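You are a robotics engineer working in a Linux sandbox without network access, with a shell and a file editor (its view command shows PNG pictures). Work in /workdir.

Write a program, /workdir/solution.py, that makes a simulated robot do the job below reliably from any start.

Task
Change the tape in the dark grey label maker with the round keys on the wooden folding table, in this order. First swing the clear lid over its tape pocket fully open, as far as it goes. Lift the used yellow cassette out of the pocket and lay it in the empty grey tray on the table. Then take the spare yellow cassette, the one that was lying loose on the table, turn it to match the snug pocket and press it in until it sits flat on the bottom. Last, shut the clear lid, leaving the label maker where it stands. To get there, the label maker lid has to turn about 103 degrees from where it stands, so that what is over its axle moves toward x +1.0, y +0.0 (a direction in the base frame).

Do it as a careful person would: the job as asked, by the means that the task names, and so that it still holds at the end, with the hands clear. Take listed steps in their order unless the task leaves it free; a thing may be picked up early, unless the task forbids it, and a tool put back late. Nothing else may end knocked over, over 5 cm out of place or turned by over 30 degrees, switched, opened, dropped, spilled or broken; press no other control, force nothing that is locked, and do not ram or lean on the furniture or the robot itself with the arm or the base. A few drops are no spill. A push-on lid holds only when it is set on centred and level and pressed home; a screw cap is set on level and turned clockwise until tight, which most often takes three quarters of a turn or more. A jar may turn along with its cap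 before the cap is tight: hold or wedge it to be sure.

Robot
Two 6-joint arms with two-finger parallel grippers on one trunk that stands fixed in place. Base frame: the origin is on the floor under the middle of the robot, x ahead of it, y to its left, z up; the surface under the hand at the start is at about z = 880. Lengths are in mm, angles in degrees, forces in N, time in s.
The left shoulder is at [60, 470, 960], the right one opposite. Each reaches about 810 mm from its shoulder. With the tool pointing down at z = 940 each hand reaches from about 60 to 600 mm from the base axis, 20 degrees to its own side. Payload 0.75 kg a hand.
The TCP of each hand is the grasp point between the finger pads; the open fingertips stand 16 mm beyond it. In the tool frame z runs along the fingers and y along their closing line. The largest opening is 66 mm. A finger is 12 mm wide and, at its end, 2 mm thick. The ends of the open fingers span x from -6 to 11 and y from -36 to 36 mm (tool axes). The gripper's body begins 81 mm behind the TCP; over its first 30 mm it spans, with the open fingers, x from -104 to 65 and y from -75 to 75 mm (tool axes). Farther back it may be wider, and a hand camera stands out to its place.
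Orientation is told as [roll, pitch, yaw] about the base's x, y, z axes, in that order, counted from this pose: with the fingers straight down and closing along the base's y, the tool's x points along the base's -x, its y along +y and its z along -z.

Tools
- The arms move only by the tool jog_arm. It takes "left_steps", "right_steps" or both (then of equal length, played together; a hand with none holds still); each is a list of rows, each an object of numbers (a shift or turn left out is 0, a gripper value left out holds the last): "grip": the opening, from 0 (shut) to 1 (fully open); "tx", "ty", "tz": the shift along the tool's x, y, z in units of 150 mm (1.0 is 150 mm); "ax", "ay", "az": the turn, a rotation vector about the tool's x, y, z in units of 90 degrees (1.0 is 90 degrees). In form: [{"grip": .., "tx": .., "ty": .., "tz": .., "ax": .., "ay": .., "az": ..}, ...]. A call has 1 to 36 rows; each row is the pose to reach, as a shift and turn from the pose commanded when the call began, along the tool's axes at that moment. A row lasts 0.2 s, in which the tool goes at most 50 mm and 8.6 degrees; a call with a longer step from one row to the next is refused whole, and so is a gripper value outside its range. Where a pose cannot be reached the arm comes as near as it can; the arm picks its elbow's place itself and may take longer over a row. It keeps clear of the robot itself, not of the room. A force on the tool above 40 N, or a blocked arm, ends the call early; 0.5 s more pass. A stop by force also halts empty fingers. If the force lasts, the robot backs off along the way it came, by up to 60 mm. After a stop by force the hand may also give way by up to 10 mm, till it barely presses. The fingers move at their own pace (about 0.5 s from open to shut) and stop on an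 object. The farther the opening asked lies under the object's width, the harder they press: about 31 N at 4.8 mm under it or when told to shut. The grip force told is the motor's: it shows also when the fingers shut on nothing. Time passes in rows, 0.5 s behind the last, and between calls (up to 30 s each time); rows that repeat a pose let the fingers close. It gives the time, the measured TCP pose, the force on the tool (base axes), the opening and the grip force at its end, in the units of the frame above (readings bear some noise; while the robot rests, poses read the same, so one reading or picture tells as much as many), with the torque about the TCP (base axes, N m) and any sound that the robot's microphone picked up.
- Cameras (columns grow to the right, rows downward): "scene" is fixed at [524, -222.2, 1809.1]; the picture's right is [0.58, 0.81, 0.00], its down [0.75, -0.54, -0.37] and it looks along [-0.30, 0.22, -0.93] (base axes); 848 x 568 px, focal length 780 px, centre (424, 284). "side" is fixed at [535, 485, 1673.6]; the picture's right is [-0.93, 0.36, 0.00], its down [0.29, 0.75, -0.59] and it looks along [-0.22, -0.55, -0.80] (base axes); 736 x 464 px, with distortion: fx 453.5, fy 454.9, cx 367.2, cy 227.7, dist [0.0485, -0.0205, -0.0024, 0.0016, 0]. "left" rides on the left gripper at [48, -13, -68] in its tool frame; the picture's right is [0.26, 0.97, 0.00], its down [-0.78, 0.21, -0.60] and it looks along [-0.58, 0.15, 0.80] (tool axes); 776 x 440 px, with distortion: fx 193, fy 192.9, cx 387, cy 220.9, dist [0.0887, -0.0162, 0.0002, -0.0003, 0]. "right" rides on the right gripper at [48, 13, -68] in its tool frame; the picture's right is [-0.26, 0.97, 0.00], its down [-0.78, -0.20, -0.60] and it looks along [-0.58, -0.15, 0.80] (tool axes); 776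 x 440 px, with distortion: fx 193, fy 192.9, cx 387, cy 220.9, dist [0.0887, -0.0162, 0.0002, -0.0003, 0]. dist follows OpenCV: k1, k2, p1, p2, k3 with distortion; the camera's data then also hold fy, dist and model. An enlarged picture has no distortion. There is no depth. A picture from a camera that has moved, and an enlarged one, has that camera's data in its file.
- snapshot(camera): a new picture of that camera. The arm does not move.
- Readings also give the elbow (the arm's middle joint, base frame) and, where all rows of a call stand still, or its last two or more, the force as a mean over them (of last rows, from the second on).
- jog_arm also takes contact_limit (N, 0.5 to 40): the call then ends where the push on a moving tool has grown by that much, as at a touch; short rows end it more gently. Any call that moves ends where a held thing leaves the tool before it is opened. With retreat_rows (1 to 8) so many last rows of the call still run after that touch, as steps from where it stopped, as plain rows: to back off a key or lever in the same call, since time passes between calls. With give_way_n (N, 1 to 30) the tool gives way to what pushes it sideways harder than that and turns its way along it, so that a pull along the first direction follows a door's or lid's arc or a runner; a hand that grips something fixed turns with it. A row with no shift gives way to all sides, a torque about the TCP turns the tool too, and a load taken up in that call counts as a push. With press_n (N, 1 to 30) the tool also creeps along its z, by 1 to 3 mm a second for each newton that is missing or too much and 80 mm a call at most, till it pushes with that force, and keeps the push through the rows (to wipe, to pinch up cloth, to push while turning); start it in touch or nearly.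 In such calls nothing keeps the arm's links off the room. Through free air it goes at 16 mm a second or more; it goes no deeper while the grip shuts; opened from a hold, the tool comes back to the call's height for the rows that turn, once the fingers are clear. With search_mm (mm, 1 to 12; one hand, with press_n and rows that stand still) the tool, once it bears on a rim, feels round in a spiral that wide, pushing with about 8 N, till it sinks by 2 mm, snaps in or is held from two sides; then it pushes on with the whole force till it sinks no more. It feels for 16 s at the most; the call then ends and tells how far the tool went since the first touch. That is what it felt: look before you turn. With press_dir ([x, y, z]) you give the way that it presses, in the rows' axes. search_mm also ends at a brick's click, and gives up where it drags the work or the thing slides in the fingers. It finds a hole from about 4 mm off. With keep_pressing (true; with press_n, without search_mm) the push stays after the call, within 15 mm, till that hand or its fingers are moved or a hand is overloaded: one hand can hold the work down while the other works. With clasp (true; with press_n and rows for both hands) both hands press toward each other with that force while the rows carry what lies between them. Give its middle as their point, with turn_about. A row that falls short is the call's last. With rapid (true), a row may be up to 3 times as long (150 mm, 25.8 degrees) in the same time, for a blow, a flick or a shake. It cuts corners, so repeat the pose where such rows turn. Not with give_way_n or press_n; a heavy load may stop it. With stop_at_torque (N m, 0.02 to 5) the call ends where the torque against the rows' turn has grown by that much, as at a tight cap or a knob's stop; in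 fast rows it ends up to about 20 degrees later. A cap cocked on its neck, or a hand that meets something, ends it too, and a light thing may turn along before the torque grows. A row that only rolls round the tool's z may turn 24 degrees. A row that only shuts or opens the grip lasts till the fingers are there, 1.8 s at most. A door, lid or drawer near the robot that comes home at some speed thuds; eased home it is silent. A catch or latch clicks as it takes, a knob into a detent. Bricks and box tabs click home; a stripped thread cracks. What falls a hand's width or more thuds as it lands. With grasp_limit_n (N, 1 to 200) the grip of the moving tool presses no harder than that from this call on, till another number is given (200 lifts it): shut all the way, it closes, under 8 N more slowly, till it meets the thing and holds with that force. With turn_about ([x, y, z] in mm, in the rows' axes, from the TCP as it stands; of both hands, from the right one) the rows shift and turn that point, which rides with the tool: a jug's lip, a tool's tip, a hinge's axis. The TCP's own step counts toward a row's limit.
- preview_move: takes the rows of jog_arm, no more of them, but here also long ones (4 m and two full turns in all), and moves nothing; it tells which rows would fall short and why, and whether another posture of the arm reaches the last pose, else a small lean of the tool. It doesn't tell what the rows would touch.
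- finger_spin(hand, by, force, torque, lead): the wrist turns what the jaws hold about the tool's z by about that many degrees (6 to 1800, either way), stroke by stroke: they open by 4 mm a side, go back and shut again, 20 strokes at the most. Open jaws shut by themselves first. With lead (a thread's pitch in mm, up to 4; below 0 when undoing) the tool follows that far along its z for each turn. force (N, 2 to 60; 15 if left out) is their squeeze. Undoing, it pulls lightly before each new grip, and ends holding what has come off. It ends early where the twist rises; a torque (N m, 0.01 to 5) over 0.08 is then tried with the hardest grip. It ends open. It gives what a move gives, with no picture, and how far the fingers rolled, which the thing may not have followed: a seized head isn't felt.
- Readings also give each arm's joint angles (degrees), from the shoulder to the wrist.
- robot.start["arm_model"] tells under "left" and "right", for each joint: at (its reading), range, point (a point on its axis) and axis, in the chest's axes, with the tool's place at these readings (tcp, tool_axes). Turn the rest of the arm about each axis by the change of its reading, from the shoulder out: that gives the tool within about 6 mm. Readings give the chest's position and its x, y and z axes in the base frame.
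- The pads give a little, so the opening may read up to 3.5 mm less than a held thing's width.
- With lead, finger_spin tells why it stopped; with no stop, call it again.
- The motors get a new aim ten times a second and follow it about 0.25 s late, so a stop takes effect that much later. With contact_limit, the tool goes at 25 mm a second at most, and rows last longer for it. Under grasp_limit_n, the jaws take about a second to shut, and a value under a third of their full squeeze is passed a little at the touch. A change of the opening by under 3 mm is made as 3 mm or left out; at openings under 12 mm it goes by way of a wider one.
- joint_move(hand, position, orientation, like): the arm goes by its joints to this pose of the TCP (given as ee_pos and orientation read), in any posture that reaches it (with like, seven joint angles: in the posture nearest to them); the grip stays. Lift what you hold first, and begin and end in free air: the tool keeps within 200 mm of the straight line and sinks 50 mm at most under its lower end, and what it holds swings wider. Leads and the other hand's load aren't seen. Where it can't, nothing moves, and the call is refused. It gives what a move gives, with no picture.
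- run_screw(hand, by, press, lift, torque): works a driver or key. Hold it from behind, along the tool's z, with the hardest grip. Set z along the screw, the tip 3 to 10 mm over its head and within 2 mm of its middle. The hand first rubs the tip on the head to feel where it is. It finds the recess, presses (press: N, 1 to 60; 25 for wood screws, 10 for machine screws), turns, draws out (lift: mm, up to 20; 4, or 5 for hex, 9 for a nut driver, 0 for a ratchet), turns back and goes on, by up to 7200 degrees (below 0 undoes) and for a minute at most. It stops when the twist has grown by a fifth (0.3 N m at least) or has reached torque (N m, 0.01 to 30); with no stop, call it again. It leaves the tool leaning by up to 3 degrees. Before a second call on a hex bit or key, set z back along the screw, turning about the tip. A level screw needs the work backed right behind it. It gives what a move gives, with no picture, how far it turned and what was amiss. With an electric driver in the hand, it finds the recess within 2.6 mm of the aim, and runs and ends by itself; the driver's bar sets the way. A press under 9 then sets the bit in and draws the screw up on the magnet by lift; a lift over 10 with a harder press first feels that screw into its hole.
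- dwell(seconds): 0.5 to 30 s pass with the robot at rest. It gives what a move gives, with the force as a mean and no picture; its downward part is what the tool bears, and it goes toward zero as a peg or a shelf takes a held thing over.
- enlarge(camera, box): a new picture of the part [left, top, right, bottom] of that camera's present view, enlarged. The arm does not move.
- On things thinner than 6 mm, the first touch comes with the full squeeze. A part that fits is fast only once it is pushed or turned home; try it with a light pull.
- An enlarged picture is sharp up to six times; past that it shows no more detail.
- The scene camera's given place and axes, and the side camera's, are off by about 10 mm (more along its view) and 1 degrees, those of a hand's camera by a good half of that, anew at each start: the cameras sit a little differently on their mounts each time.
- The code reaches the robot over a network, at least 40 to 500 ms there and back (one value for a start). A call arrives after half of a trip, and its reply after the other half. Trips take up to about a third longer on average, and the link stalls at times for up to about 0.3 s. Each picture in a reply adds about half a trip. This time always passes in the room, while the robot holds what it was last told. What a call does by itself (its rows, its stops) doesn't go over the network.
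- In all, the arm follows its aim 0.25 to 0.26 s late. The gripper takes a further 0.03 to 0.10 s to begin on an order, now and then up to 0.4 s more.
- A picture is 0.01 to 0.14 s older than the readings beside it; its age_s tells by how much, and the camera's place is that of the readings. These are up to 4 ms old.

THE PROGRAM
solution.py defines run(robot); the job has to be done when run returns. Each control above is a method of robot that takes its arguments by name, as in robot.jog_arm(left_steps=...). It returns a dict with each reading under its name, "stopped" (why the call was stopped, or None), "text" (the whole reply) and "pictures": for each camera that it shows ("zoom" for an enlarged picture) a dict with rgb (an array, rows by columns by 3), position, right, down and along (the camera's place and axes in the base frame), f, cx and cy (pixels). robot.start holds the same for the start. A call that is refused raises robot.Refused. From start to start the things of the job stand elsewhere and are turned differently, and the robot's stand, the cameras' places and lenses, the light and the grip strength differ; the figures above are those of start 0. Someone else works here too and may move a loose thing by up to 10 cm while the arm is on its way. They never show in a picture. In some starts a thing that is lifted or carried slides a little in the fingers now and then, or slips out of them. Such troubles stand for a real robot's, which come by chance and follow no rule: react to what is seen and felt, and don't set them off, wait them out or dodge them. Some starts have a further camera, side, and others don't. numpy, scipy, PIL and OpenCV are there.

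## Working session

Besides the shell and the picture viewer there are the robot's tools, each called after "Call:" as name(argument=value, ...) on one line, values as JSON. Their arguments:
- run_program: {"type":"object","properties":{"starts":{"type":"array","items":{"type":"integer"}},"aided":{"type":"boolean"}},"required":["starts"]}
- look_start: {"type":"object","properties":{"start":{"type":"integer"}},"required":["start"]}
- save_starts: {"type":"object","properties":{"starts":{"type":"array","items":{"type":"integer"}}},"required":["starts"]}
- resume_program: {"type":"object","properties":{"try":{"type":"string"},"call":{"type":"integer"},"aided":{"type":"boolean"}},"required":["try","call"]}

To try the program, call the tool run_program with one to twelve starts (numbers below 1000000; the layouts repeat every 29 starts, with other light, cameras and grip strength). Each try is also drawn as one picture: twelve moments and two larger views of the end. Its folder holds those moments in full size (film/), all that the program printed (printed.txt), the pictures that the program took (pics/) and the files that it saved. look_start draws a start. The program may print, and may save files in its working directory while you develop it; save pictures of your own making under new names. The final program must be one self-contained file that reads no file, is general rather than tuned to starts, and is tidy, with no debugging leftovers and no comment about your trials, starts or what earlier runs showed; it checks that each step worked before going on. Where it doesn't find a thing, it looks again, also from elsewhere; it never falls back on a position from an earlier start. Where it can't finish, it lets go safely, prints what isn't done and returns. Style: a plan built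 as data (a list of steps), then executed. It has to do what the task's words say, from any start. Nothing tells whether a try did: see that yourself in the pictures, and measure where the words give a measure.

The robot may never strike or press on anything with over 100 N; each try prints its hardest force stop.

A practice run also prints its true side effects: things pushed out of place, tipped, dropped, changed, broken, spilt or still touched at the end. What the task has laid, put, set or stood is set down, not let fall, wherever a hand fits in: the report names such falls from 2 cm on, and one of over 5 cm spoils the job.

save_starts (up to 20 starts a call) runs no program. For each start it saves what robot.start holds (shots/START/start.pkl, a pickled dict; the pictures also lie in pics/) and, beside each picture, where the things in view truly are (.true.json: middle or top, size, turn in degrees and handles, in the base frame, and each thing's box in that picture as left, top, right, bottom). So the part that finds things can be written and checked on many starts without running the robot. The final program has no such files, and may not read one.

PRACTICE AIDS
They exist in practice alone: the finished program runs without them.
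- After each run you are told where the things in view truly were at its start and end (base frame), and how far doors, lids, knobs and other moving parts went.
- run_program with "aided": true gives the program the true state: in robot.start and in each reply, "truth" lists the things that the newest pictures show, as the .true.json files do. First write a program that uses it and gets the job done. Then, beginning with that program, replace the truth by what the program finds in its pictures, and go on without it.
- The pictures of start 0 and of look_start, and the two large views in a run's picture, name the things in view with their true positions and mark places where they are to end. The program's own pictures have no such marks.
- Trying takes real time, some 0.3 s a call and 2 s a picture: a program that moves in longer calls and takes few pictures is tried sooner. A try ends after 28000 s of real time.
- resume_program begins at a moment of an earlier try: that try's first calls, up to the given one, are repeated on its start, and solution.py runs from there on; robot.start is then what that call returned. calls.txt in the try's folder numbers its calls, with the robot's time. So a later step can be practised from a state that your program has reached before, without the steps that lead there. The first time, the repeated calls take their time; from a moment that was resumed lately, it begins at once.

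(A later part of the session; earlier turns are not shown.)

```bash
cd /workdir/dev && cat build.sh && wc -l p1.py p2.py p3.py && cat p1.py
```

```text
cat p1.py p2.py p3.py harness.py > ../solution.py
  544 p1.py
  278 p2.py
  479 p3.py
 1301 total
"""Change the tape cassette of a label maker.

Lengths are in mm and angles in degrees; poses are 4x4 frames in the base frame.
Outlines of simple shape models are fitted to the pictures. One Gaussian belief ties
the things, the camera mounts and the arms' joint offsets together, so that each look
from a hand tells where its fingertips truly are.
"""
import itertools
from collections import namedtuple

import cv2
import numpy as np
from scipy.spatial.transform import Rotation

inv, norm = np.linalg.inv, np.linalg.norm


class Failed(Exception):
    """A step could not be done."""


# ---------------------------------------------------------------- geometry

def vec(*numbers):
    return np.array(numbers, float)


def pose(shift=(0, 0, 0), turn=(0, 0, 0)):
    frame = np.eye(4)
    frame[:3, :3] = cv2.Rodrigues(np.radians(np.array(turn, float)))[0]
    frame[:3, 3] = shift
    return frame


def pose_from_axes(origin, axes):
    return pose(origin, Rotation.from_matrix(np.transpose(axes)).as_rotvec(degrees=True))


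def turn_of(frame):
    return Rotation.from_matrix(frame[:3, :3]).as_rotvec(degrees=True)


def yaw_of(frame):
    return np.degrees(np.arctan2(-frame[0, 1], frame[1, 1]))


def tilt_of(frame):
    return np.degrees(np.arccos(min(abs(frame[2, 2]), 1.0)))


def wrapped(angle, period=360):
    return (angle + period / 2) % period - period / 2


def place(frame, points):
    return np.asarray(points, float) @ frame[:3, :3].T + frame[:3, 3]


def yawed(angle):
    return pose(turn=(0, 0, angle))


def box(xs, ys, zs):
    return np.array(list(itertools.product(xs, ys, zs)), float)


def ring(x, y, radius, z):
    angles = np.radians(np.arange(0, 360, 15))
    return np.c_[x + radius * np.cos(angles), y + radius * np.sin(angles), np.full(24, z)]


def rounded_box(xs, ys, zs, radius, edge):
    """Corners of a box whose upright edges have the radius and whose rims the edge."""
    points = []
    for (x, sx), (y, sy), (z, sz) in itertools.product(*(zip(r, (-1, 1)) for r in (xs, ys, zs))):
        for up, round_ in np.radians(list(itertools.product((0, 30, 60, 90), range(0, 91, 18)))):
            out = radius - edge + edge * np.cos(up)
            points.append((x + sx * (out * np.cos(round_) - radius),
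                           y + sy * (out * np.sin(round_) - radius),
                           z + sz * edge * (np.sin(up) - 1)))
    return np.array(points)


# ---------------------------------------------------------------- belief

class Belief:
    """One Gaussian over named groups of numbers."""

    def __init__(self):
        self.slots, self.mean, self.cov = {}, np.zeros(0), np.zeros((0, 0))

    def __getitem__(self, name):
        return self.mean[self.slots[name]]

    def restart(self, name, value, spread):
        if name not in self.slots:
            self.slots[name] = len(self.mean) + np.arange(len(spread))
            self.mean, self.cov = (np.pad(a, (0, len(spread))) for a in (self.mean, self.cov))
        slot = self.slots[name]
        self.mean[slot] = value
        self.cov[slot, :] = self.cov[:, slot] = 0
        self.loosen(name, spread)

    def loosen(self, name, spread):
        slot = self.slots[name]
        self.cov[slot, slot] += np.square(spread)

    def fit(self, names, errors, prior):
        """Move the named groups to make errors() small; return their covariance."""
        slot = np.concatenate([self.slots[name] for name in names])
        weight = inv(self.cov[np.ix_(slot, slot)])
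        for _ in range(3):
            error, slopes = errors(), []
            for i in slot:
                self.mean[i] += 0.01
                slopes.append((errors() - error) / 0.01)
                self.mean[i] -= 0.01
            slopes = np.array(slopes)
            trusted = slopes / (1 + error ** 2) / max(1, len(error) / 40)
            cov = inv(weight + trusted @ slopes.T)
            self.mean[slot] -= cov @ (trusted @ error + weight @ (self.mean - prior)[slot])
        return cov

    def surprise(self, names, prior):
        """How many standard deviations the named groups lie from the prior."""
        slot = np.concatenate([self.slots[name] for name in names])
        change = (self.mean - prior)[slot]
        return np.sqrt(change @ np.linalg.solve(self.cov[np.ix_(slot, slot)], change))

    def accept(self, names, cov, prior):
        """Pass a fit on to all that is tied to the named groups."""
        slot = np.concatenate([self.slots[name] for name in names])
        before = self.cov[np.ix_(slot, slot)]
        gain = self.cov[:, slot] @ inv(before)
        self.mean = prior + gain @ (self.mean - prior)[slot]
        self.cov = self.cov + gain @ (cov - before) @ gain.T
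        self.cov = (self.cov + self.cov.T) / 2


# ---------------------------------------------------------------- pictures

def chroma(rgb, more, less):
    return 255 * (rgb[..., more] - rgb[..., less]) / (rgb[..., more] + rgb[..., less] + 30)


SHADES = {  # about 1 more inside a part of that shade than just outside it, or over
    "bright": lambda rgb: rgb.mean(-1) / 25,
    "dark": lambda rgb: -rgb.mean(-1) / 12,
    "red": lambda rgb: (rgb[..., 0] - rgb[..., 2]) / 25,
    "green": lambda rgb: (rgb[..., 1] - rgb[..., 2]) / 12,
    "grey": lambda rgb: chroma(rgb, 2, 0) / 20,
    "yellow": lambda rgb: chroma(rgb, 1, 2) / 25,
}

Part = namedtuple("Part", "shade corners")
Edges = namedtuple("Edges", "points pixels normals found")


def border(flat, corners, gap):
    """Points along the convex hull of flat, taken from corners, and their outward normals."""
    first = cv2.convexHull(np.float32(flat), returnPoints=False).ravel()
    second = np.roll(first, -1)
    ends = np.r_[0, np.cumsum(norm(corners[second] - corners[first], axis=1))]
    along = np.arange(gap / 2, ends[-1], gap)
    side = np.searchsorted(ends, along) - 1
    share = ((along - ends[side]) / (ends[side + 1] - ends[side]))[:, None]
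    first, second = first[side], second[side]
    normals = (flat[second] - flat[first])[:, ::-1] * (1, -1)
    return (corners[first] * (1 - share) + corners[second] * share,
            normals / norm(normals, axis=1, keepdims=True))


def in_front(corners, depth=5):
    """The corners of that part of a convex body which lies before the camera."""
    front, back = corners[corners[:, 2] >= depth], corners[corners[:, 2] < depth, None]
    cuts = front + (back - front) * (front[:, 2:] - depth) / (front[:, 2:] - back[..., 2:])
    return np.vstack([front, cuts.reshape(-1, 3)])


class View:
    """An enlarged picture. Its methods take points and frames in the camera's axes."""

    def __init__(self, camera, picture):
        self.camera = camera
        self.rgb = picture["rgb"].astype(np.float32)
        self.told = pose_from_axes(picture["position"], [picture[k] for k in ("right", "down", "along")])
        self.focal, self.centre = picture["f"], vec(picture["cx"], picture["cy"])

    def project(self, points):
        return points[..., :2] / np.maximum(points[..., 2:], 1.0) * self.focal + self.centre

    def sample(self, pixels):
        pixels = np.clip(pixels, -9, 9999).astype(np.float32)
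        return cv2.remap(self.rgb, pixels[..., 0], pixels[..., 1], cv2.INTER_LINEAR,
                         borderValue=(np.nan,) * 3)

    def cover(self, corners):
        """Blank out a convex body that hides what lies behind it."""
        if corners[:, 2].max() < 6:
            return
        hull = cv2.convexHull(np.int32(self.project(in_front(corners))))
        mask = cv2.fillConvexPoly(np.zeros(self.rgb.shape[:2], np.uint8), hull, 1)
        self.rgb[cv2.dilate(mask, np.ones((5, 5), np.uint8)) > 0] = np.nan

    def edges(self, parts, frame, reach, gap):
        """For each visible point of the parts' outlines, the best edge within reach."""
        out = [(np.zeros((0, 3)), np.zeros((0, 2)), np.zeros((0, 2)), np.zeros(0, bool))]
        for shade, corners in parts:
            seen = in_front(place(frame, corners))
            if len(seen) < 4 or np.ptp(seen, axis=0).max() < gap:
                continue
            points, normals = border(self.project(seen), seen, gap)
            pixels = self.project(points)
            strides = normals * np.maximum(reach * self.focal / points[:, 2:], 5)
            steps = np.linspace(-1, 1, 41)
            profile = SHADES[shade](self.sample(pixels[:, None] + steps[:, None] * strides[:, None]))
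            half = max(2, round(30 / np.median(norm(strides, axis=1))))
            fall = np.nan_to_num(profile[:, :-2 * half] - profile[:, 2 * half:], nan=-99)
            steps = steps[half:-half]
            best = np.argmax(fall * (1 - 0.4 * (steps / steps[-1]) ** 2), axis=1)
            peak = fall[np.arange(len(best)), best]
            weights = np.clip(fall - peak[:, None] / 2, 1e-9, None)
            weights *= abs(np.arange(len(steps)) - best[:, None]) <= 2 * half
            pixels = pixels + (weights @ steps / weights.sum(1))[:, None] * strides
            found = (peak > 1) & (best > 0) & (best < len(steps) - 1)
            visible = ~np.isnan(profile[:, 16:25]).any(1)
            out.append([a[visible] for a in (place(inv(frame), points), pixels, normals, found)])
        return Edges(*map(np.concatenate, zip(*out)))

    def misses(self, edges, frame):
        """How far each outline point lies from its edge, in mm."""
        seen = place(frame, edges.points)
        return ((self.project(seen) - edges.pixels) * edges.normals).sum(1) * seen[:, 2] / self.focal

    def search(self, eye, parts, frame, radius, yaws, cell=3):
        """Slide and turn a frame over a level plane; return its best places, best first.

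        Here eye, the camera's pose, and frame are in the base frame.
        """
        corners = place(frame, np.vstack([part.corners for part in parts]))
        origin = vec(*frame[:2, 3], corners[:, 2].max())
        near = round(radius / cell)
        rim = int(norm(corners - origin, axis=1).max() * 1.5 / cell) + 4
        grid = np.arange(-near - rim, near + rim + 1) * cell
        ground = origin + np.stack(np.meshgrid(grid, grid, [0], indexing="ij"), -1)[:, :, 0]
        rgb = cv2.GaussianBlur(self.sample(self.project(place(inv(eye), ground))), (3, 3), 0.6)
        maps = {part.shade: SHADES[part.shade](rgb) for part in parts}

        def window(shade, point):
            i, j = np.clip(np.round(point / cell).astype(int), -rim, rim) + rim
            return maps[shade][i:i + 2 * near + 1, j:j + 2 * near + 1]

        def flat(points):
            rays = points - eye[:3, 3]
            return (eye[:3, 3] + rays * (origin[2] - eye[2, 3]) / rays[:, 2:] - origin)[:, :2]

        scores = np.zeros((len(yaws), 2 * near + 1, 2 * near + 1), np.float32)
        for score, yaw in zip(scores, yaws):
            for shade, corners in parts:
                corners = place(frame @ yawed(yaw), corners)
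                points, normals = border(flat(corners), corners, np.ptp(corners, axis=0).max() / 7)
                for point, normal in zip(flat(points), normals):
                    step = window(shade, point - 5 * normal) - window(shade, point + 5 * normal)
                    score += np.fmin(np.fmax(step, 0), 1.5) / (1.5 * len(points) * len(parts))
        places = []
        while len(places) < 6 and scores.max() > 0.12:
            k, i, j = np.unravel_index(scores.argmax(), scores.shape)
            places.append(pose(vec(i - near, j - near, 0) * cell) @ frame @ yawed(yaws[k]))
            scores[:, max(i - 8, 0):i + 9, max(j - 8, 0):j + 9] = 0
        return places


# ---------------------------------------------------------------- arms

JOINTS = [0, 1, 3, 4, 5, 6]
TIP = vec(3.65, 0, 16)
FULL_OPENING = 66.0
FULL_STRETCH = 600
FINGERS_DOWN = pose(turn=(0, 180, 0))
HAND = np.vstack([
    box((-20, 20), np.linspace(-75, 75, 7), (-81,)),
    box((42, 60), np.linspace(-24, 24, 3), (-62,)), box((65,), np.linspace(-24, 24, 3), (-81, -111)),
    box((-60, -82, -104), np.linspace(-21, 21, 3), (-81, -125))])
STIFFNESS = vec(43, 265, 227, 78, 37, 10)  # N m a radian
# How far each joint rests from its command after turning backward, and forward.
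SLACK = np.array([(0.15, 1.9, 0.85, 0.15, 0.35, 0.25), (-0.15, 0.2, -0.3, -0.15, -0.15, -0.25)])


def aim(tip, heading=0, lean=0, spin=0):
    """The tool pose with the fingertips at tip, leaning so that they point along the heading."""
    return (pose(tip) @ yawed(heading) @ pose(turn=(0, -lean, 0)) @ yawed(spin)
            @ FINGERS_DOWN @ pose(-TIP))


def raised(frame, height):
    return pose((0, 0, height)) @ frame


def turned(tool, angle):
    """The tool pose turned about the upright line through the fingertips."""
    tip = place(tool, TIP)
    return pose(tip) @ yawed(angle) @ pose(-tip) @ tool


def fingers(width, back=-24):
    """The corners of both fingers in the tool frame, from their ends back to that z."""
    end = box((-1.34, 8.65), (0, 1.65), (16,))
    root = box((-15.56, 16.61), (3.86, 19.43), (-24,))
    finger = np.vstack([end, end + (root - end) * (16 - back) / 40]) + (0, width / 2, 0)
    return [finger * (1, side, 1) for side in (-1, 1)]


def between(start, end, share):
    """A tool pose on the way from start to end, the fingertips on a straight line."""
    frame = start @ pose(turn=share * turn_of(inv(start) @ end))
    tip = place(start, TIP) * (1 - share) + place(end, TIP) * share
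    return pose(tip - place(frame, TIP)) @ frame


class Arm:
    """One arm. Poses are true ones; its moves allow for joint offsets, sag and friction."""

    def __init__(self, robot, hand, belief):
        self.robot, self.hand, self.belief = robot, hand, belief
        model = robot.start["arm_model"][hand]
        chest = pose_from_axes(robot.start["chest position"], robot.start["chest axes"])
        self.zero, self.limits, pivots, axes = (
            np.array(model[key], float)[JOINTS] for key in ("at", "range", "point", "axis"))
        self.pivots = place(chest, pivots)
        self.axes = axes @ chest[:3, :3].T / norm(axes, axis=1, keepdims=True)
        self.tool = chest @ pose_from_axes(model["tcp"], model["tool_axes"])
        self.shoulder, self.wrist = self.pivots[1], place(inv(self.tool), self.pivots[4])
        self.side = np.sign(self.shoulder[1])
        belief.restart(hand, 0, (1, 1.5, 2, 3, 2.5, 2.5))
        self.slack, self.drift = SLACK.copy(), np.zeros(6)
        self.opening, self.pushing, self.bearing, self.heard = FULL_OPENING, None, None, ""
        self.read(robot.start)
        self.command = self.forward(self.joints)

    def links(self, joints):
        frames = [np.eye(4)]
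        for pivot, axis, angle in zip(self.pivots, self.axes, joints - self.zero):
            step = pose(turn=axis * angle)
            step[:3, 3] = pivot - step[:3, :3] @ pivot
            frames.append(frames[-1] @ step)
        return np.array(frames)

    def forward(self, joints):
        return self.links(joints)[-1] @ self.tool

    def slopes(self, joints):
        """The tool pose, and the fingertips' shift and turn for a radian of each joint."""
        links = self.links(joints)
        frame = links[-1] @ self.tool
        axes = np.einsum("nij,nj->ni", links[:-1, :3, :3], self.axes)
        pivots = np.einsum("nij,nj->ni", links[:-1, :3, :3], self.pivots) + links[:-1, :3, 3]
        return frame, np.cross(axes, place(frame, TIP) - pivots), axes

    def inverse(self, goal, joints=None):
        """The joint angles for a tool pose, or None where the arm cannot take it."""
        if joints is None:
            x, y, _ = place(goal, self.wrist) - self.shoulder
            waist = -self.side * np.degrees(np.arctan2(y, x))
            joints = vec(waist, 20, 55, 0, 80, wrapped(waist + self.side * yaw_of(goal)))
            joints = self.solve(goal, joints)
            joints = None if joints is None else wrapped(joints)
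        else:
            joints = self.solve(goal, joints)
        return joints if joints is not None and self.leeway(joints) > 0 else None

    def solve(self, goal, joints):
        for _ in range(25):
            frame, shifts, turns = self.slopes(joints)
            error = np.r_[place(goal, TIP) - place(frame, TIP), np.radians(turn_of(goal @ inv(frame))) * 200]
            if norm(error) < 0.02:
                return joints
            slopes = np.c_[shifts, turns * 200]
            step = np.degrees(np.linalg.solve(slopes @ slopes.T + 4 * np.eye(6), slopes @ error))
            joints = joints + step / max(1, abs(step).max() / 25)
        return None

    def reach(self, goal, joints=None):
        joints = self.inverse(goal, joints)
        if joints is None:
            raise Failed(f"the {self.hand} arm cannot reach the place")
        return joints

    def leeway(self, joints):
        return min((joints - self.limits[:, 0]).min(), (self.limits[:, 1] - joints).min())

    def stretch(self, frame):
        return norm(place(frame, self.wrist) - self.shoulder)

    def drawn_in(self, frame, way):
        home = (self.shoulder - frame[:3, 3]) * (1, 1, 0)
        return pose(home / norm(home) * way) @ frame

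    def above(self, frame, height):
        """A pose over the given one: straight up for 30 mm, then also back and toward the shoulder."""
        way = max(height - 30, 0)
        return self.drawn_in(pose((*(-0.8 * way * frame[:2, 2]), height)) @ frame, 0.35 * way)

    def leaning(self, frame, heading, lean, spin):
        """The tool pose for the fingertips at the frame, leaning more where they would not reach."""
        poses = [frame @ aim((0, 0, 0), heading, lean + more, spin) for more in range(13)]
        return next((tool for tool in poses if self.stretch(tool) < FULL_STRETCH - 14), poses[-1])

    def read(self, reply):
        position, angles, joints, self.width = (
            reply[f"{self.hand}_{key}"] for key in ("ee_pos", "orientation", "joint angles", "width"))
        turn = Rotation.from_euler("xyz", angles, degrees=True).as_rotvec(degrees=True)
        self.joints = np.array(joints, float)[JOINTS]
        self.told(pose(position, turn) @ FINGERS_DOWN)
        self.heard += reply.get("heard") or ""

    def told(self, frame):
        """Take the joint angles from a reading of the tool's pose, which is the finer one."""
        joints = self.solve(frame, self.joints)
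        self.joints = self.joints if joints is None else joints

    @property
    def posture(self):
        return self.joints + self.belief[self.hand]

    @property
    def now(self):
        return self.forward(self.posture)

    @property
    def tip(self):
        return place(self.now, TIP)

    def miss(self, goal):
        return self.tip - place(goal, TIP)

    def lag(self, joints):
        """How far the joints will rest from their command, going the way they drift."""
        backward, forward = self.slack.copy()
        backward[1] += (norm((place(self.forward(joints), self.wrist) - self.shoulder)[:2]) - 350) / 160
        return forward + (backward - forward) * (1 - self.drift) / 2

    def send(self, frames, **options):
        for first in range(0, len(frames), 36):
            batch, rows = frames[first:first + 36], []
            for frame in batch:
                step = inv(self.command) @ frame
                numbers = np.r_[step[:3, 3] / 150, turn_of(step) / 90, self.opening / FULL_OPENING]
                rows.append(dict(zip(("tx", "ty", "tz", "ax", "ay", "az", "grip"), numbers.tolist())))
            reply = self.robot.jog_arm(**{f"{self.hand}_steps": rows}, **options)
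            self.read(reply)
            if reply["stopped"]:
                self.command, self.pushing, self.bearing = self.forward(self.joints), None, None
                raise Failed(f"the {self.hand} arm was stopped: {reply['stopped']}")
            self.command = batch[-1]

    def play(self, postures, free):
        """Go through true joint angles, one a row. In free air the miss refines the slack."""
        frames, last = [], self.command
        before = self.joints if self.pushing is None else self.pushing
        for joints in np.array(postures) - self.belief[self.hand]:
            self.drift = np.clip(self.drift + (joints - before) / 0.08, -1, 1)
            frame = self.forward(joints - self.lag(joints))
            change = inv(last) @ frame
            count = int(max(norm(change[:3, 3]) / 45, norm(turn_of(change)) / 8)) + 1
            frames += [between(last, frame, (i + 1) / count) for i in range(count)]
            last, before = frame, joints
        self.send(frames + frames[-1:])
        self.pushing = None if free else before
        if free:
            learnt = self.slack + 0.6 * np.outer((-1, 1), self.drift).clip(0) * (self.joints - before)
            self.slack = np.clip(learnt, SLACK - 1.2, SLACK + 1.2)

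    def move(self, *goals, pace=12, free=True):
        """Go along straight lines through the goals, pace mm a row; free if it ends in the air."""
        joints = self.posture if self.pushing is None else self.pushing + self.belief[self.hand]
        postures, start = [], self.forward(joints)
        for goal in goals:
            length = max(norm(place(goal, TIP) - place(start, TIP)), 3 * norm(turn_of(inv(start) @ goal)))
            count = int(length / pace) + 1
            for i in range(count):
                joints = self.reach(between(start, goal, (i + 1) / count), joints)
                postures.append(joints)
            start = goal
        for last in (False, False, True):
            try:
                return self.play(postures, free)
            except Failed as stop:
                # Near full stretch the joints' friction alone can read as the force limit.
                if last or "force" not in str(stop) or self.stretch(self.now) < 565:
                    raise
                postures = postures[np.argmin(norm(postures - self.posture, axis=1)):]

    def settle(self, goal, within=1.3):
        """Go to a pose in free air and work off what is left of the error."""
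        for _ in range(5):
            if norm(self.miss(goal)) > within:
                self.move(goal, pace=7)

    def sink(self, goal, within=2.2):
        """Go down to a pose as far as what is in the way lets the hand; return how high it stays."""
        beyond = 0
        for _ in range(4):
            self.move(raised(goal, -beyond), pace=5, free=False)
            height = self.miss(goal)[2]
            beyond += min(height, 6)
            if height < within:
                break
        return height

    def press(self, force):
        """Bear down with the fingertips, at a slant so that the joints' give does not drag them."""
        shifts = self.slopes(self.posture)[1]
        way = -(shifts[:, 2] / STIFFNESS) @ shifts * (0.6, 0.6, 1)
        self.bearing = way / norm(way)
        self.send([self.command] * 12, press_n=force, press_dir=(self.bearing @ self.command[:3, :3]).tolist())

    def lift_off(self):
        """End a press, which has taken the command down by an unknown way."""
        if self.bearing is None:
            return
        level = self.tip[2]
        for _ in range(7):
            before = self.joints
            self.send([pose(-self.bearing * way) @ self.command for way in (7, 14, 20, 20)])
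            if self.tip[2] > level + 8:
                break
        self.drift = np.clip((self.joints - before) / 0.08, -1, 1)
        self.command, self.pushing, self.bearing = self.forward(self.joints - self.lag(self.joints)), None, None

    def grip(self, opening, force=25):
        self.opening = opening
        self.send([self.command] * 3, grasp_limit_n=force)

    def swing_to(self, goal):
        """Go to a pose by the joints; both ends have to be well above the table."""
        joints = self.reach(goal) - self.belief[self.hand]
        command = self.forward(joints)
        angles = Rotation.from_matrix((command @ FINGERS_DOWN)[:3, :3]).as_euler("xyz", degrees=True)
        reply = self.robot.joint_move(hand=self.hand, position=command[:3, 3].tolist(),
                                      orientation=angles.tolist(), like=np.insert(joints, 2, 0).tolist())
        self.read(reply)
        self.command, self.pushing = self.forward(self.joints) if reply["stopped"] else command, None
        if reply["stopped"]:
            raise Failed(f"the {self.hand} arm was stopped: {reply['stopped']}")
```

```bash
cd /workdir/dev && cat p2.py
```

```text
# ---------------------------------------------------------------- the things

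def key(x, y, radius):
    return np.vstack([ring(x, y, radius, 40), ring(x, y, radius, 44.5), ring(x, y, radius - 1.5, 46)])


# The label maker's frame lies under the middle of its pocket, with x from the keys to the hinge.
MAKER = [
    Part("bright", box((-75.9, -53.8), (-40.1, 40.1), (40.5,))),
    *(Part("bright", key(-103, y, 11.6)) for y in (-40, 0, 40)),
    Part("red", key(-138, 35, 10.5)),
    Part("green", key(-138, -35, 10.5)),
    Part("dark", box((-32, 32), (-60, 60), (40.2,))),
    Part("grey", rounded_box((-159.1, -40), (-69.2, 69.2), (0, 40), 11.5, 3)),
    Part("grey", box((-39, 39.4), (-67.4, 67.4), (4, 40.2))),
]
POCKET = pose((0, 0, 16))
HINGE = vec(42, 0, 45)
WIDE_OPEN = 105
HANDLE = vec(-70, 0, 20)  # in the lid's frame, which lies on the hinge
BOW = np.c_[np.full(13, -70), (-25, -25, -25, -22.7, -16, -8, 0, 8, 16, 22.7, 25, 25, 25),
            (3, 7, 12, 17.7, 20, 20, 20, 20, 20, 17.7, 12, 7, 3)]  # the handle's middle line
CASSETTE_SIZE = vec(44, 60, 18)
CASSETTE = [Part("yellow", rounded_box((-22, 22), (-30, 30), (0, 18), 4, 3.8))]
SOLE = box(np.linspace(-22, 22, 7), np.linspace(-30, 30, 9), (0,))
TRAY = [Part("grey", rounded_box((-60, 60), (-90, 90), (0, 30), 7, 1))]
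TRAY_FLOOR = 4
SHAPES = {"maker": MAKER, "tray": TRAY, "used": CASSETTE, "spare": CASSETTE}
# The share of its outline that tells a thing from others like it.
AGREEMENT = {"maker": 0.5, "tray": 0.52, "used": 0.62, "spare": 0.62}

# Blocks that stand on the table: x from, x to, y from, y to, height.
BLOCKS = {
    "maker": [(-159, -32, -69, 69, 40), (-149, -91, -52, 52, 46), (-130, -73, -150, -69, 10),
              (-32, 32, -60, 60, 16), (-32, 40, -68, -60, 40), (-32, 40, 60, 68, 40),
              (32, 46, -68, 68, 45), (46, 86, -71, 71, 132)],
    "tray": [(-60, 60, -90, 90, TRAY_FLOOR), (-60, -56, -90, 90, 30), (56, 60, -90, 90, 30),
             (-60, 60, -90, -86, 30), (-60, 60, 86, 90, 30)],
}
FLOORS = sorted({0, *(block[4] for blocks in BLOCKS.values() for block in blocks)})

# Spreads of a frame's shift and turn.
FIXED = 0.01
LYING = vec(30, 30, 0.3, 0.2, 0.2, 20)
TUMBLED = vec(30, 30, 25, 15, 15, 20)
HELD = vec(4, 0.7, 3, 1, 6, 1)
REACHES = (12, 8, 5, 3, 2, 1.5)


class World:
    """Frames of the arms, cameras and things, each riding on a parent, and looks at them."""

    def __init__(self, robot):
        self.robot, self.belief, self.nodes = robot, Belief(), {}
        self.arms = {hand: Arm(robot, hand, self.belief) for hand in ("left", "right")}
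        self.lenses = robot.start["pictures"]
        self.fixed_cameras = [camera for camera in ("scene", "side") if camera in self.lenses]
        self.put("table", None, pose((0, 0, 880)), vec(FIXED, FIXED, 5, FIXED, FIXED, FIXED))
        for camera, picture in self.lenses.items():
            if camera in self.arms:
                self.put(f"{camera} camera", camera, View(camera, picture).told, (6, 6, 6, 0.6, 0.6, 0.6))
            else:
                self.put(f"{camera} camera", None, View(camera, picture).told, (9, 9, 18, 1, 1, 1))

    def put(self, name, parent, frame, spread):
        self.nodes[name] = parent, inv(self.frame(parent)) @ frame
        self.belief.restart(name, 0, spread)

    def frame(self, name):
        if name is None:
            return np.eye(4)
        if name in self.arms:
            return self.arms[name].now
        parent, rest = self.nodes[name]
        return self.frame(parent) @ rest @ pose(*self.belief[name].reshape(2, 3))

    def relative(self, name, to):
        return inv(self.frame(to)) @ self.frame(name)

    def chain(self, name):
        if name is None:
            return []
        return [name] + ([] if name in self.arms else self.chain(self.nodes[name][0]))

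    @property
    def level(self):
        return self.frame("table")[2, 3]

    def headroom(self, points, margin=3):
        """How high points lie over the table or the block under them."""
        top = np.zeros(points.shape[:-1])
        for name in BLOCKS.keys() & self.nodes.keys():
            x, y, _ = np.moveaxis(place(inv(self.frame(name)), points), -1, 0)
            for x0, x1, y0, y1, height in BLOCKS[name]:
                over = (x > x0 - margin) & (x < x1 + margin) & (y > y0 - margin) & (y < y1 + margin)
                top = np.maximum(top, over * height)
        return points[..., 2] - self.level - top

    def clearance(self, frame):
        """How high a cassette at the frame hangs over what is under it."""
        return self.headroom(place(frame, SOLE), -4).min()

    def held(self):
        return {name: self.arms[parent] for name, (parent, _) in self.nodes.items()
                if parent in self.arms and name in SHAPES}

    def picture(self, camera, points, subject=None):
        """An enlarged picture that holds the points as far as it can, with the hands blanked."""
        lens, eye = self.lenses[camera], f"{camera} camera"
        size = vec(*lens["rgb"].shape[1::-1])
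        seen = place(inv(self.frame(eye)), points)
        rays = seen[:, :2] / np.maximum(seen[:, 2:], norm(seen[:, :2], axis=1, keepdims=True) / 1.6)
        k1, k2 = lens.get("dist", (0, 0))[:2]
        square = (rays ** 2).sum(1, keepdims=True)
        pixels = rays * (1 + k1 * square + k2 * square ** 2) * lens["f"] + (lens["cx"], lens["cy"])
        pixels = np.clip(pixels, 0, size)
        half = np.clip(np.ptp(pixels, axis=0) / 2, size / 10, size / 2)
        middle = np.clip((pixels.min(0) + pixels.max(0)) / 2, half, size - half)
        reply = self.robot.enlarge(camera=camera, box=[int(n) for n in (*(middle - half), *(middle + half))])
        view = View(camera, reply["pictures"]["zoom"])
        if camera in self.arms:
            self.arms[camera].told(view.told @ inv(self.nodes[eye][1]))
        covers = [(name, CASSETTE[0].corners) for name in self.held()]
        for hand, arm in self.arms.items():
            bodies = fingers(arm.width, -50) if hand == camera else fingers(arm.width, -81) + [HAND]
            covers += [(hand, corners) for corners in bodies]
        for name, corners in covers:
            if name != subject:
                view.cover(place(self.relative(name, eye), corners))
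        return view

    def unhidden(self, eye, points):
        rays = self.frame(eye)[:3, 3] - points
        rays /= norm(rays, axis=1, keepdims=True)
        return (self.headroom(points + np.arange(8, 45, 4)[:, None, None] * rays, margin=1) > -1).all(0)

    def align(self, view, name, parts, names, prior, reaches, gap):
        """Fit a thing's outlines to a view: the share that agrees, the mean and its covariance."""
        belief, eye = self.belief, f"{view.camera} camera"
        for reach in reaches:
            edges = view.edges(parts, self.relative(name, eye), reach, gap)
            visible = np.ones(len(edges.found), bool)
            if parts is CASSETTE:
                visible = self.unhidden(eye, place(self.frame(name), edges.points))
            found = Edges(*(values[edges.found & visible] for values in edges))
            if len(found.points) < 20:
                return 0, None, None
            cov = belief.fit(names, lambda: view.misses(found, self.relative(name, eye)) * 5 / reach, prior)
        seen = self.relative(name, eye)
        agreeing = abs(view.misses(found, seen)) < max(0.7, 1.2 * norm(seen[:3, 3]) / view.focal)
        sunk = parts is CASSETTE and self.clearance(self.frame(name)) < -5
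        return agreeing.sum() / visible.sum() * (belief.surprise(names, prior) < 8 and not sunk), belief.mean, cov

    def observe(self, view, name, parts, guesses=(), least=0.45, reaches=REACHES, gap=2.0):
        """Fit a thing from its place and from other guesses; keep the best fit if it is good."""
        belief = self.belief
        names = sorted(set(self.chain(f"{view.camera} camera") + self.chain(name)))
        prior, fits = belief.mean, []
        for guess in (None, *guesses):
            belief.mean = prior.copy()
            if guess is not None:
                parent, rest = self.nodes[name]
                change = inv(self.frame(parent) @ rest) @ guess
                belief.mean[belief.slots[name]] = np.r_[change[:3, 3], turn_of(change)]
            fits.append(self.align(view, name, parts, names, prior, reaches, gap))
            if fits[-1][0] > 0.7:
                break
        share, belief.mean, cov = max(fits, key=lambda fit: fit[0])
        if share < least:
            belief.mean = prior
            return False
        belief.accept(names, cov, prior)
        return True

    def look(self, camera, name, spreads=(LYING / 20, LYING), radius=45, least=None):
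        """Measure a thing again near its place, allowing it ever wider spreads."""
        parts, frame = SHAPES[name], self.frame(name)
        least = least or (AGREEMENT[name] if parts is TRAY else 0.45)
        corners = place(frame, np.vstack([part.corners for part in parts]))
        margin = vec(radius, radius, 10) / 2 + 10
        view = self.picture(camera, box(*zip(corners.min(0) - margin, corners.max(0) + margin)), name)
        if camera in self.arms and camera not in self.chain(name):
            self.belief.loosen(camera, np.full(6, 0.4))
        guesses = view.search(self.frame(f"{camera} camera"), parts, frame, radius, (-8, 0, 8), 2) if radius else ()
        cov = self.belief.cov.copy()
        for spread in spreads:
            self.belief.loosen(name, spread)
            if self.observe(view, name, parts, guesses, least):
                return True
        self.belief.cov = cov
        return False

    def landings(self, camera, frame):
        """Where along the line of sight a cassette that seems to lie on the table can rest."""
        ray = self.frame(f"{camera} camera")[:3, 3] - frame[:3, 3]
        frames = [pose(ray / ray[2] * height) @ frame for height in FLOORS]
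        return [there for there in frames if abs(self.clearance(there)) < 0.5] or [frame]

    def colours(self, view, frame, points):
        seen = place(inv(self.frame(f"{view.camera} camera")) @ frame, points)
        return view.sample(view.project(seen)[None])[0]

    def wood(self, view):
        """The colour of the table round the label maker."""
        beside = box(np.arange(-190, 100, 10), (-200, -170, 100, 120), (0,))
        return np.nanmedian(self.colours(view, self.frame("maker"), beside), axis=0)

    def may_be(self, name, view, frame):
        """Whether a thing can be at the frame: in reach, near its last place and not taken for another."""
        def distance(other, point=(0, 0, 0)):
            return norm((place(self.frame(other), point) - frame[:3, 3])[:2])

        if min(norm(frame[:3, 3] - arm.shoulder) for arm in self.arms.values()) > 760:
            return False
        if name in self.nodes and distance(name) > 220:
            return False
        if name == "tray":
            floor = self.colours(view, frame, box(range(-40, 41, 10), range(-70, 71, 10), (TRAY_FLOOR,)))
            black = (floor.mean(1) < 0.5 * self.wood(view).mean()).mean() > 0.5
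            return not black and distance("maker", (-60, 0, 0)) > 110
        return all(distance(twin) > 30 for twin in self.nodes if twin != name and SHAPES.get(twin) is SHAPES[name])

    def find(self, camera, name):
        """Search all of the table within the arms' reach for a thing."""
        middle, radius, parts = vec(420, 0, self.level), 520, SHAPES[name]
        view = self.picture(camera, middle + box((-250, 300), (-radius, radius), (0,)))
        yaws = np.arange(-60, 61, 6) if parts is MAKER else np.arange(-90, 90, 6)
        guesses = [guess for guess in view.search(self.frame(f"{camera} camera"), parts, pose(middle), radius, yaws)
                   if self.may_be(name, view, guess)]
        last = self.frame(name) if name in self.nodes else None
        if parts is CASSETTE:
            guesses = [there for guess in guesses[:3] for there in self.landings(camera, guess)]
        for spread, guess in itertools.product((LYING, TUMBLED) if parts is CASSETTE else (LYING,), guesses):
            self.put(name, "table", guess, spread)
            if self.look(camera, name, (FIXED,), 0, AGREEMENT[name]):
                return True
        if last is None:
            self.nodes.pop(name, None)
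        else:
            self.put(name, "table", last, LYING)
        return False

    def calibrate(self, arm):
        """Find how a hand's camera sits, from the outlines of the hand's own fingers."""
        seen = 0
        for opening in (30, FULL_OPENING):
            arm.grip(opening)
            view = self.picture(arm.hand, place(arm.now, box((-25, 25), (-45, 45), (-15, 30))), arm.hand)
            parts = [Part("dark", corners) for corners in fingers(arm.width)]
            seen += self.observe(view, arm.hand, parts, (), 0.5, (14, 12, 10, 8, 6, 4, 3, 2, 1.5, 1), 0.7)
        return seen == 2

    def lid_angle(self, camera):
        """How far the lid is open, by its handle, or None where that does not stand out."""
        if not self.look(camera, "maker"):
            return None
        view = self.picture(camera, place(self.frame("maker"), box((-50, 100), (-60, 60), (40, 130))))

        def support(angle):
            bow = place(self.relative("maker", f"{camera} camera") @ pose(HINGE, (0, angle, 0)), BOW)
            pixels = view.project(bow)
            across = np.gradient(pixels, axis=0)[:, ::-1] * (1, -1)
            across *= view.focal / bow[:, 2:] / norm(across, axis=1, keepdims=True)
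            grey = SHADES["grey"](view.sample(pixels[:, None] + vec(-6, -2, 0, 2, 6)[:, None] * across[:, None]))
            return np.nan_to_num((grey[:, 1:4].min(1) - grey[:, [0, 4]].max(1)) / 3).clip(0, 1).mean()

        angles = np.arange(-2, WIDE_OPEN + 5, 0.5)
        scores = np.array([support(angle) for angle in angles])
        weights = (scores - 0.8 * scores.max()).clip(0) * (abs(angles - angles[scores.argmax()]) < 6)
        return weights @ angles / weights.sum() if scores.max() > 0.42 else None

    def is_bare(self, view, frame):
        """Whether a cassette at the frame would have plain table under and around it."""
        spot, wood = self.colours(view, frame, box(range(-26, 27, 4), range(-48, 49, 4), (0,))), self.wood(view)
        odd = np.hypot(*(chroma(spot, i, i + 1) - chroma(wood, i, i + 1) for i in (0, 1))) > 16
        return np.isnan(spot).mean() < 0.5 and odd.mean() < 0.05
```

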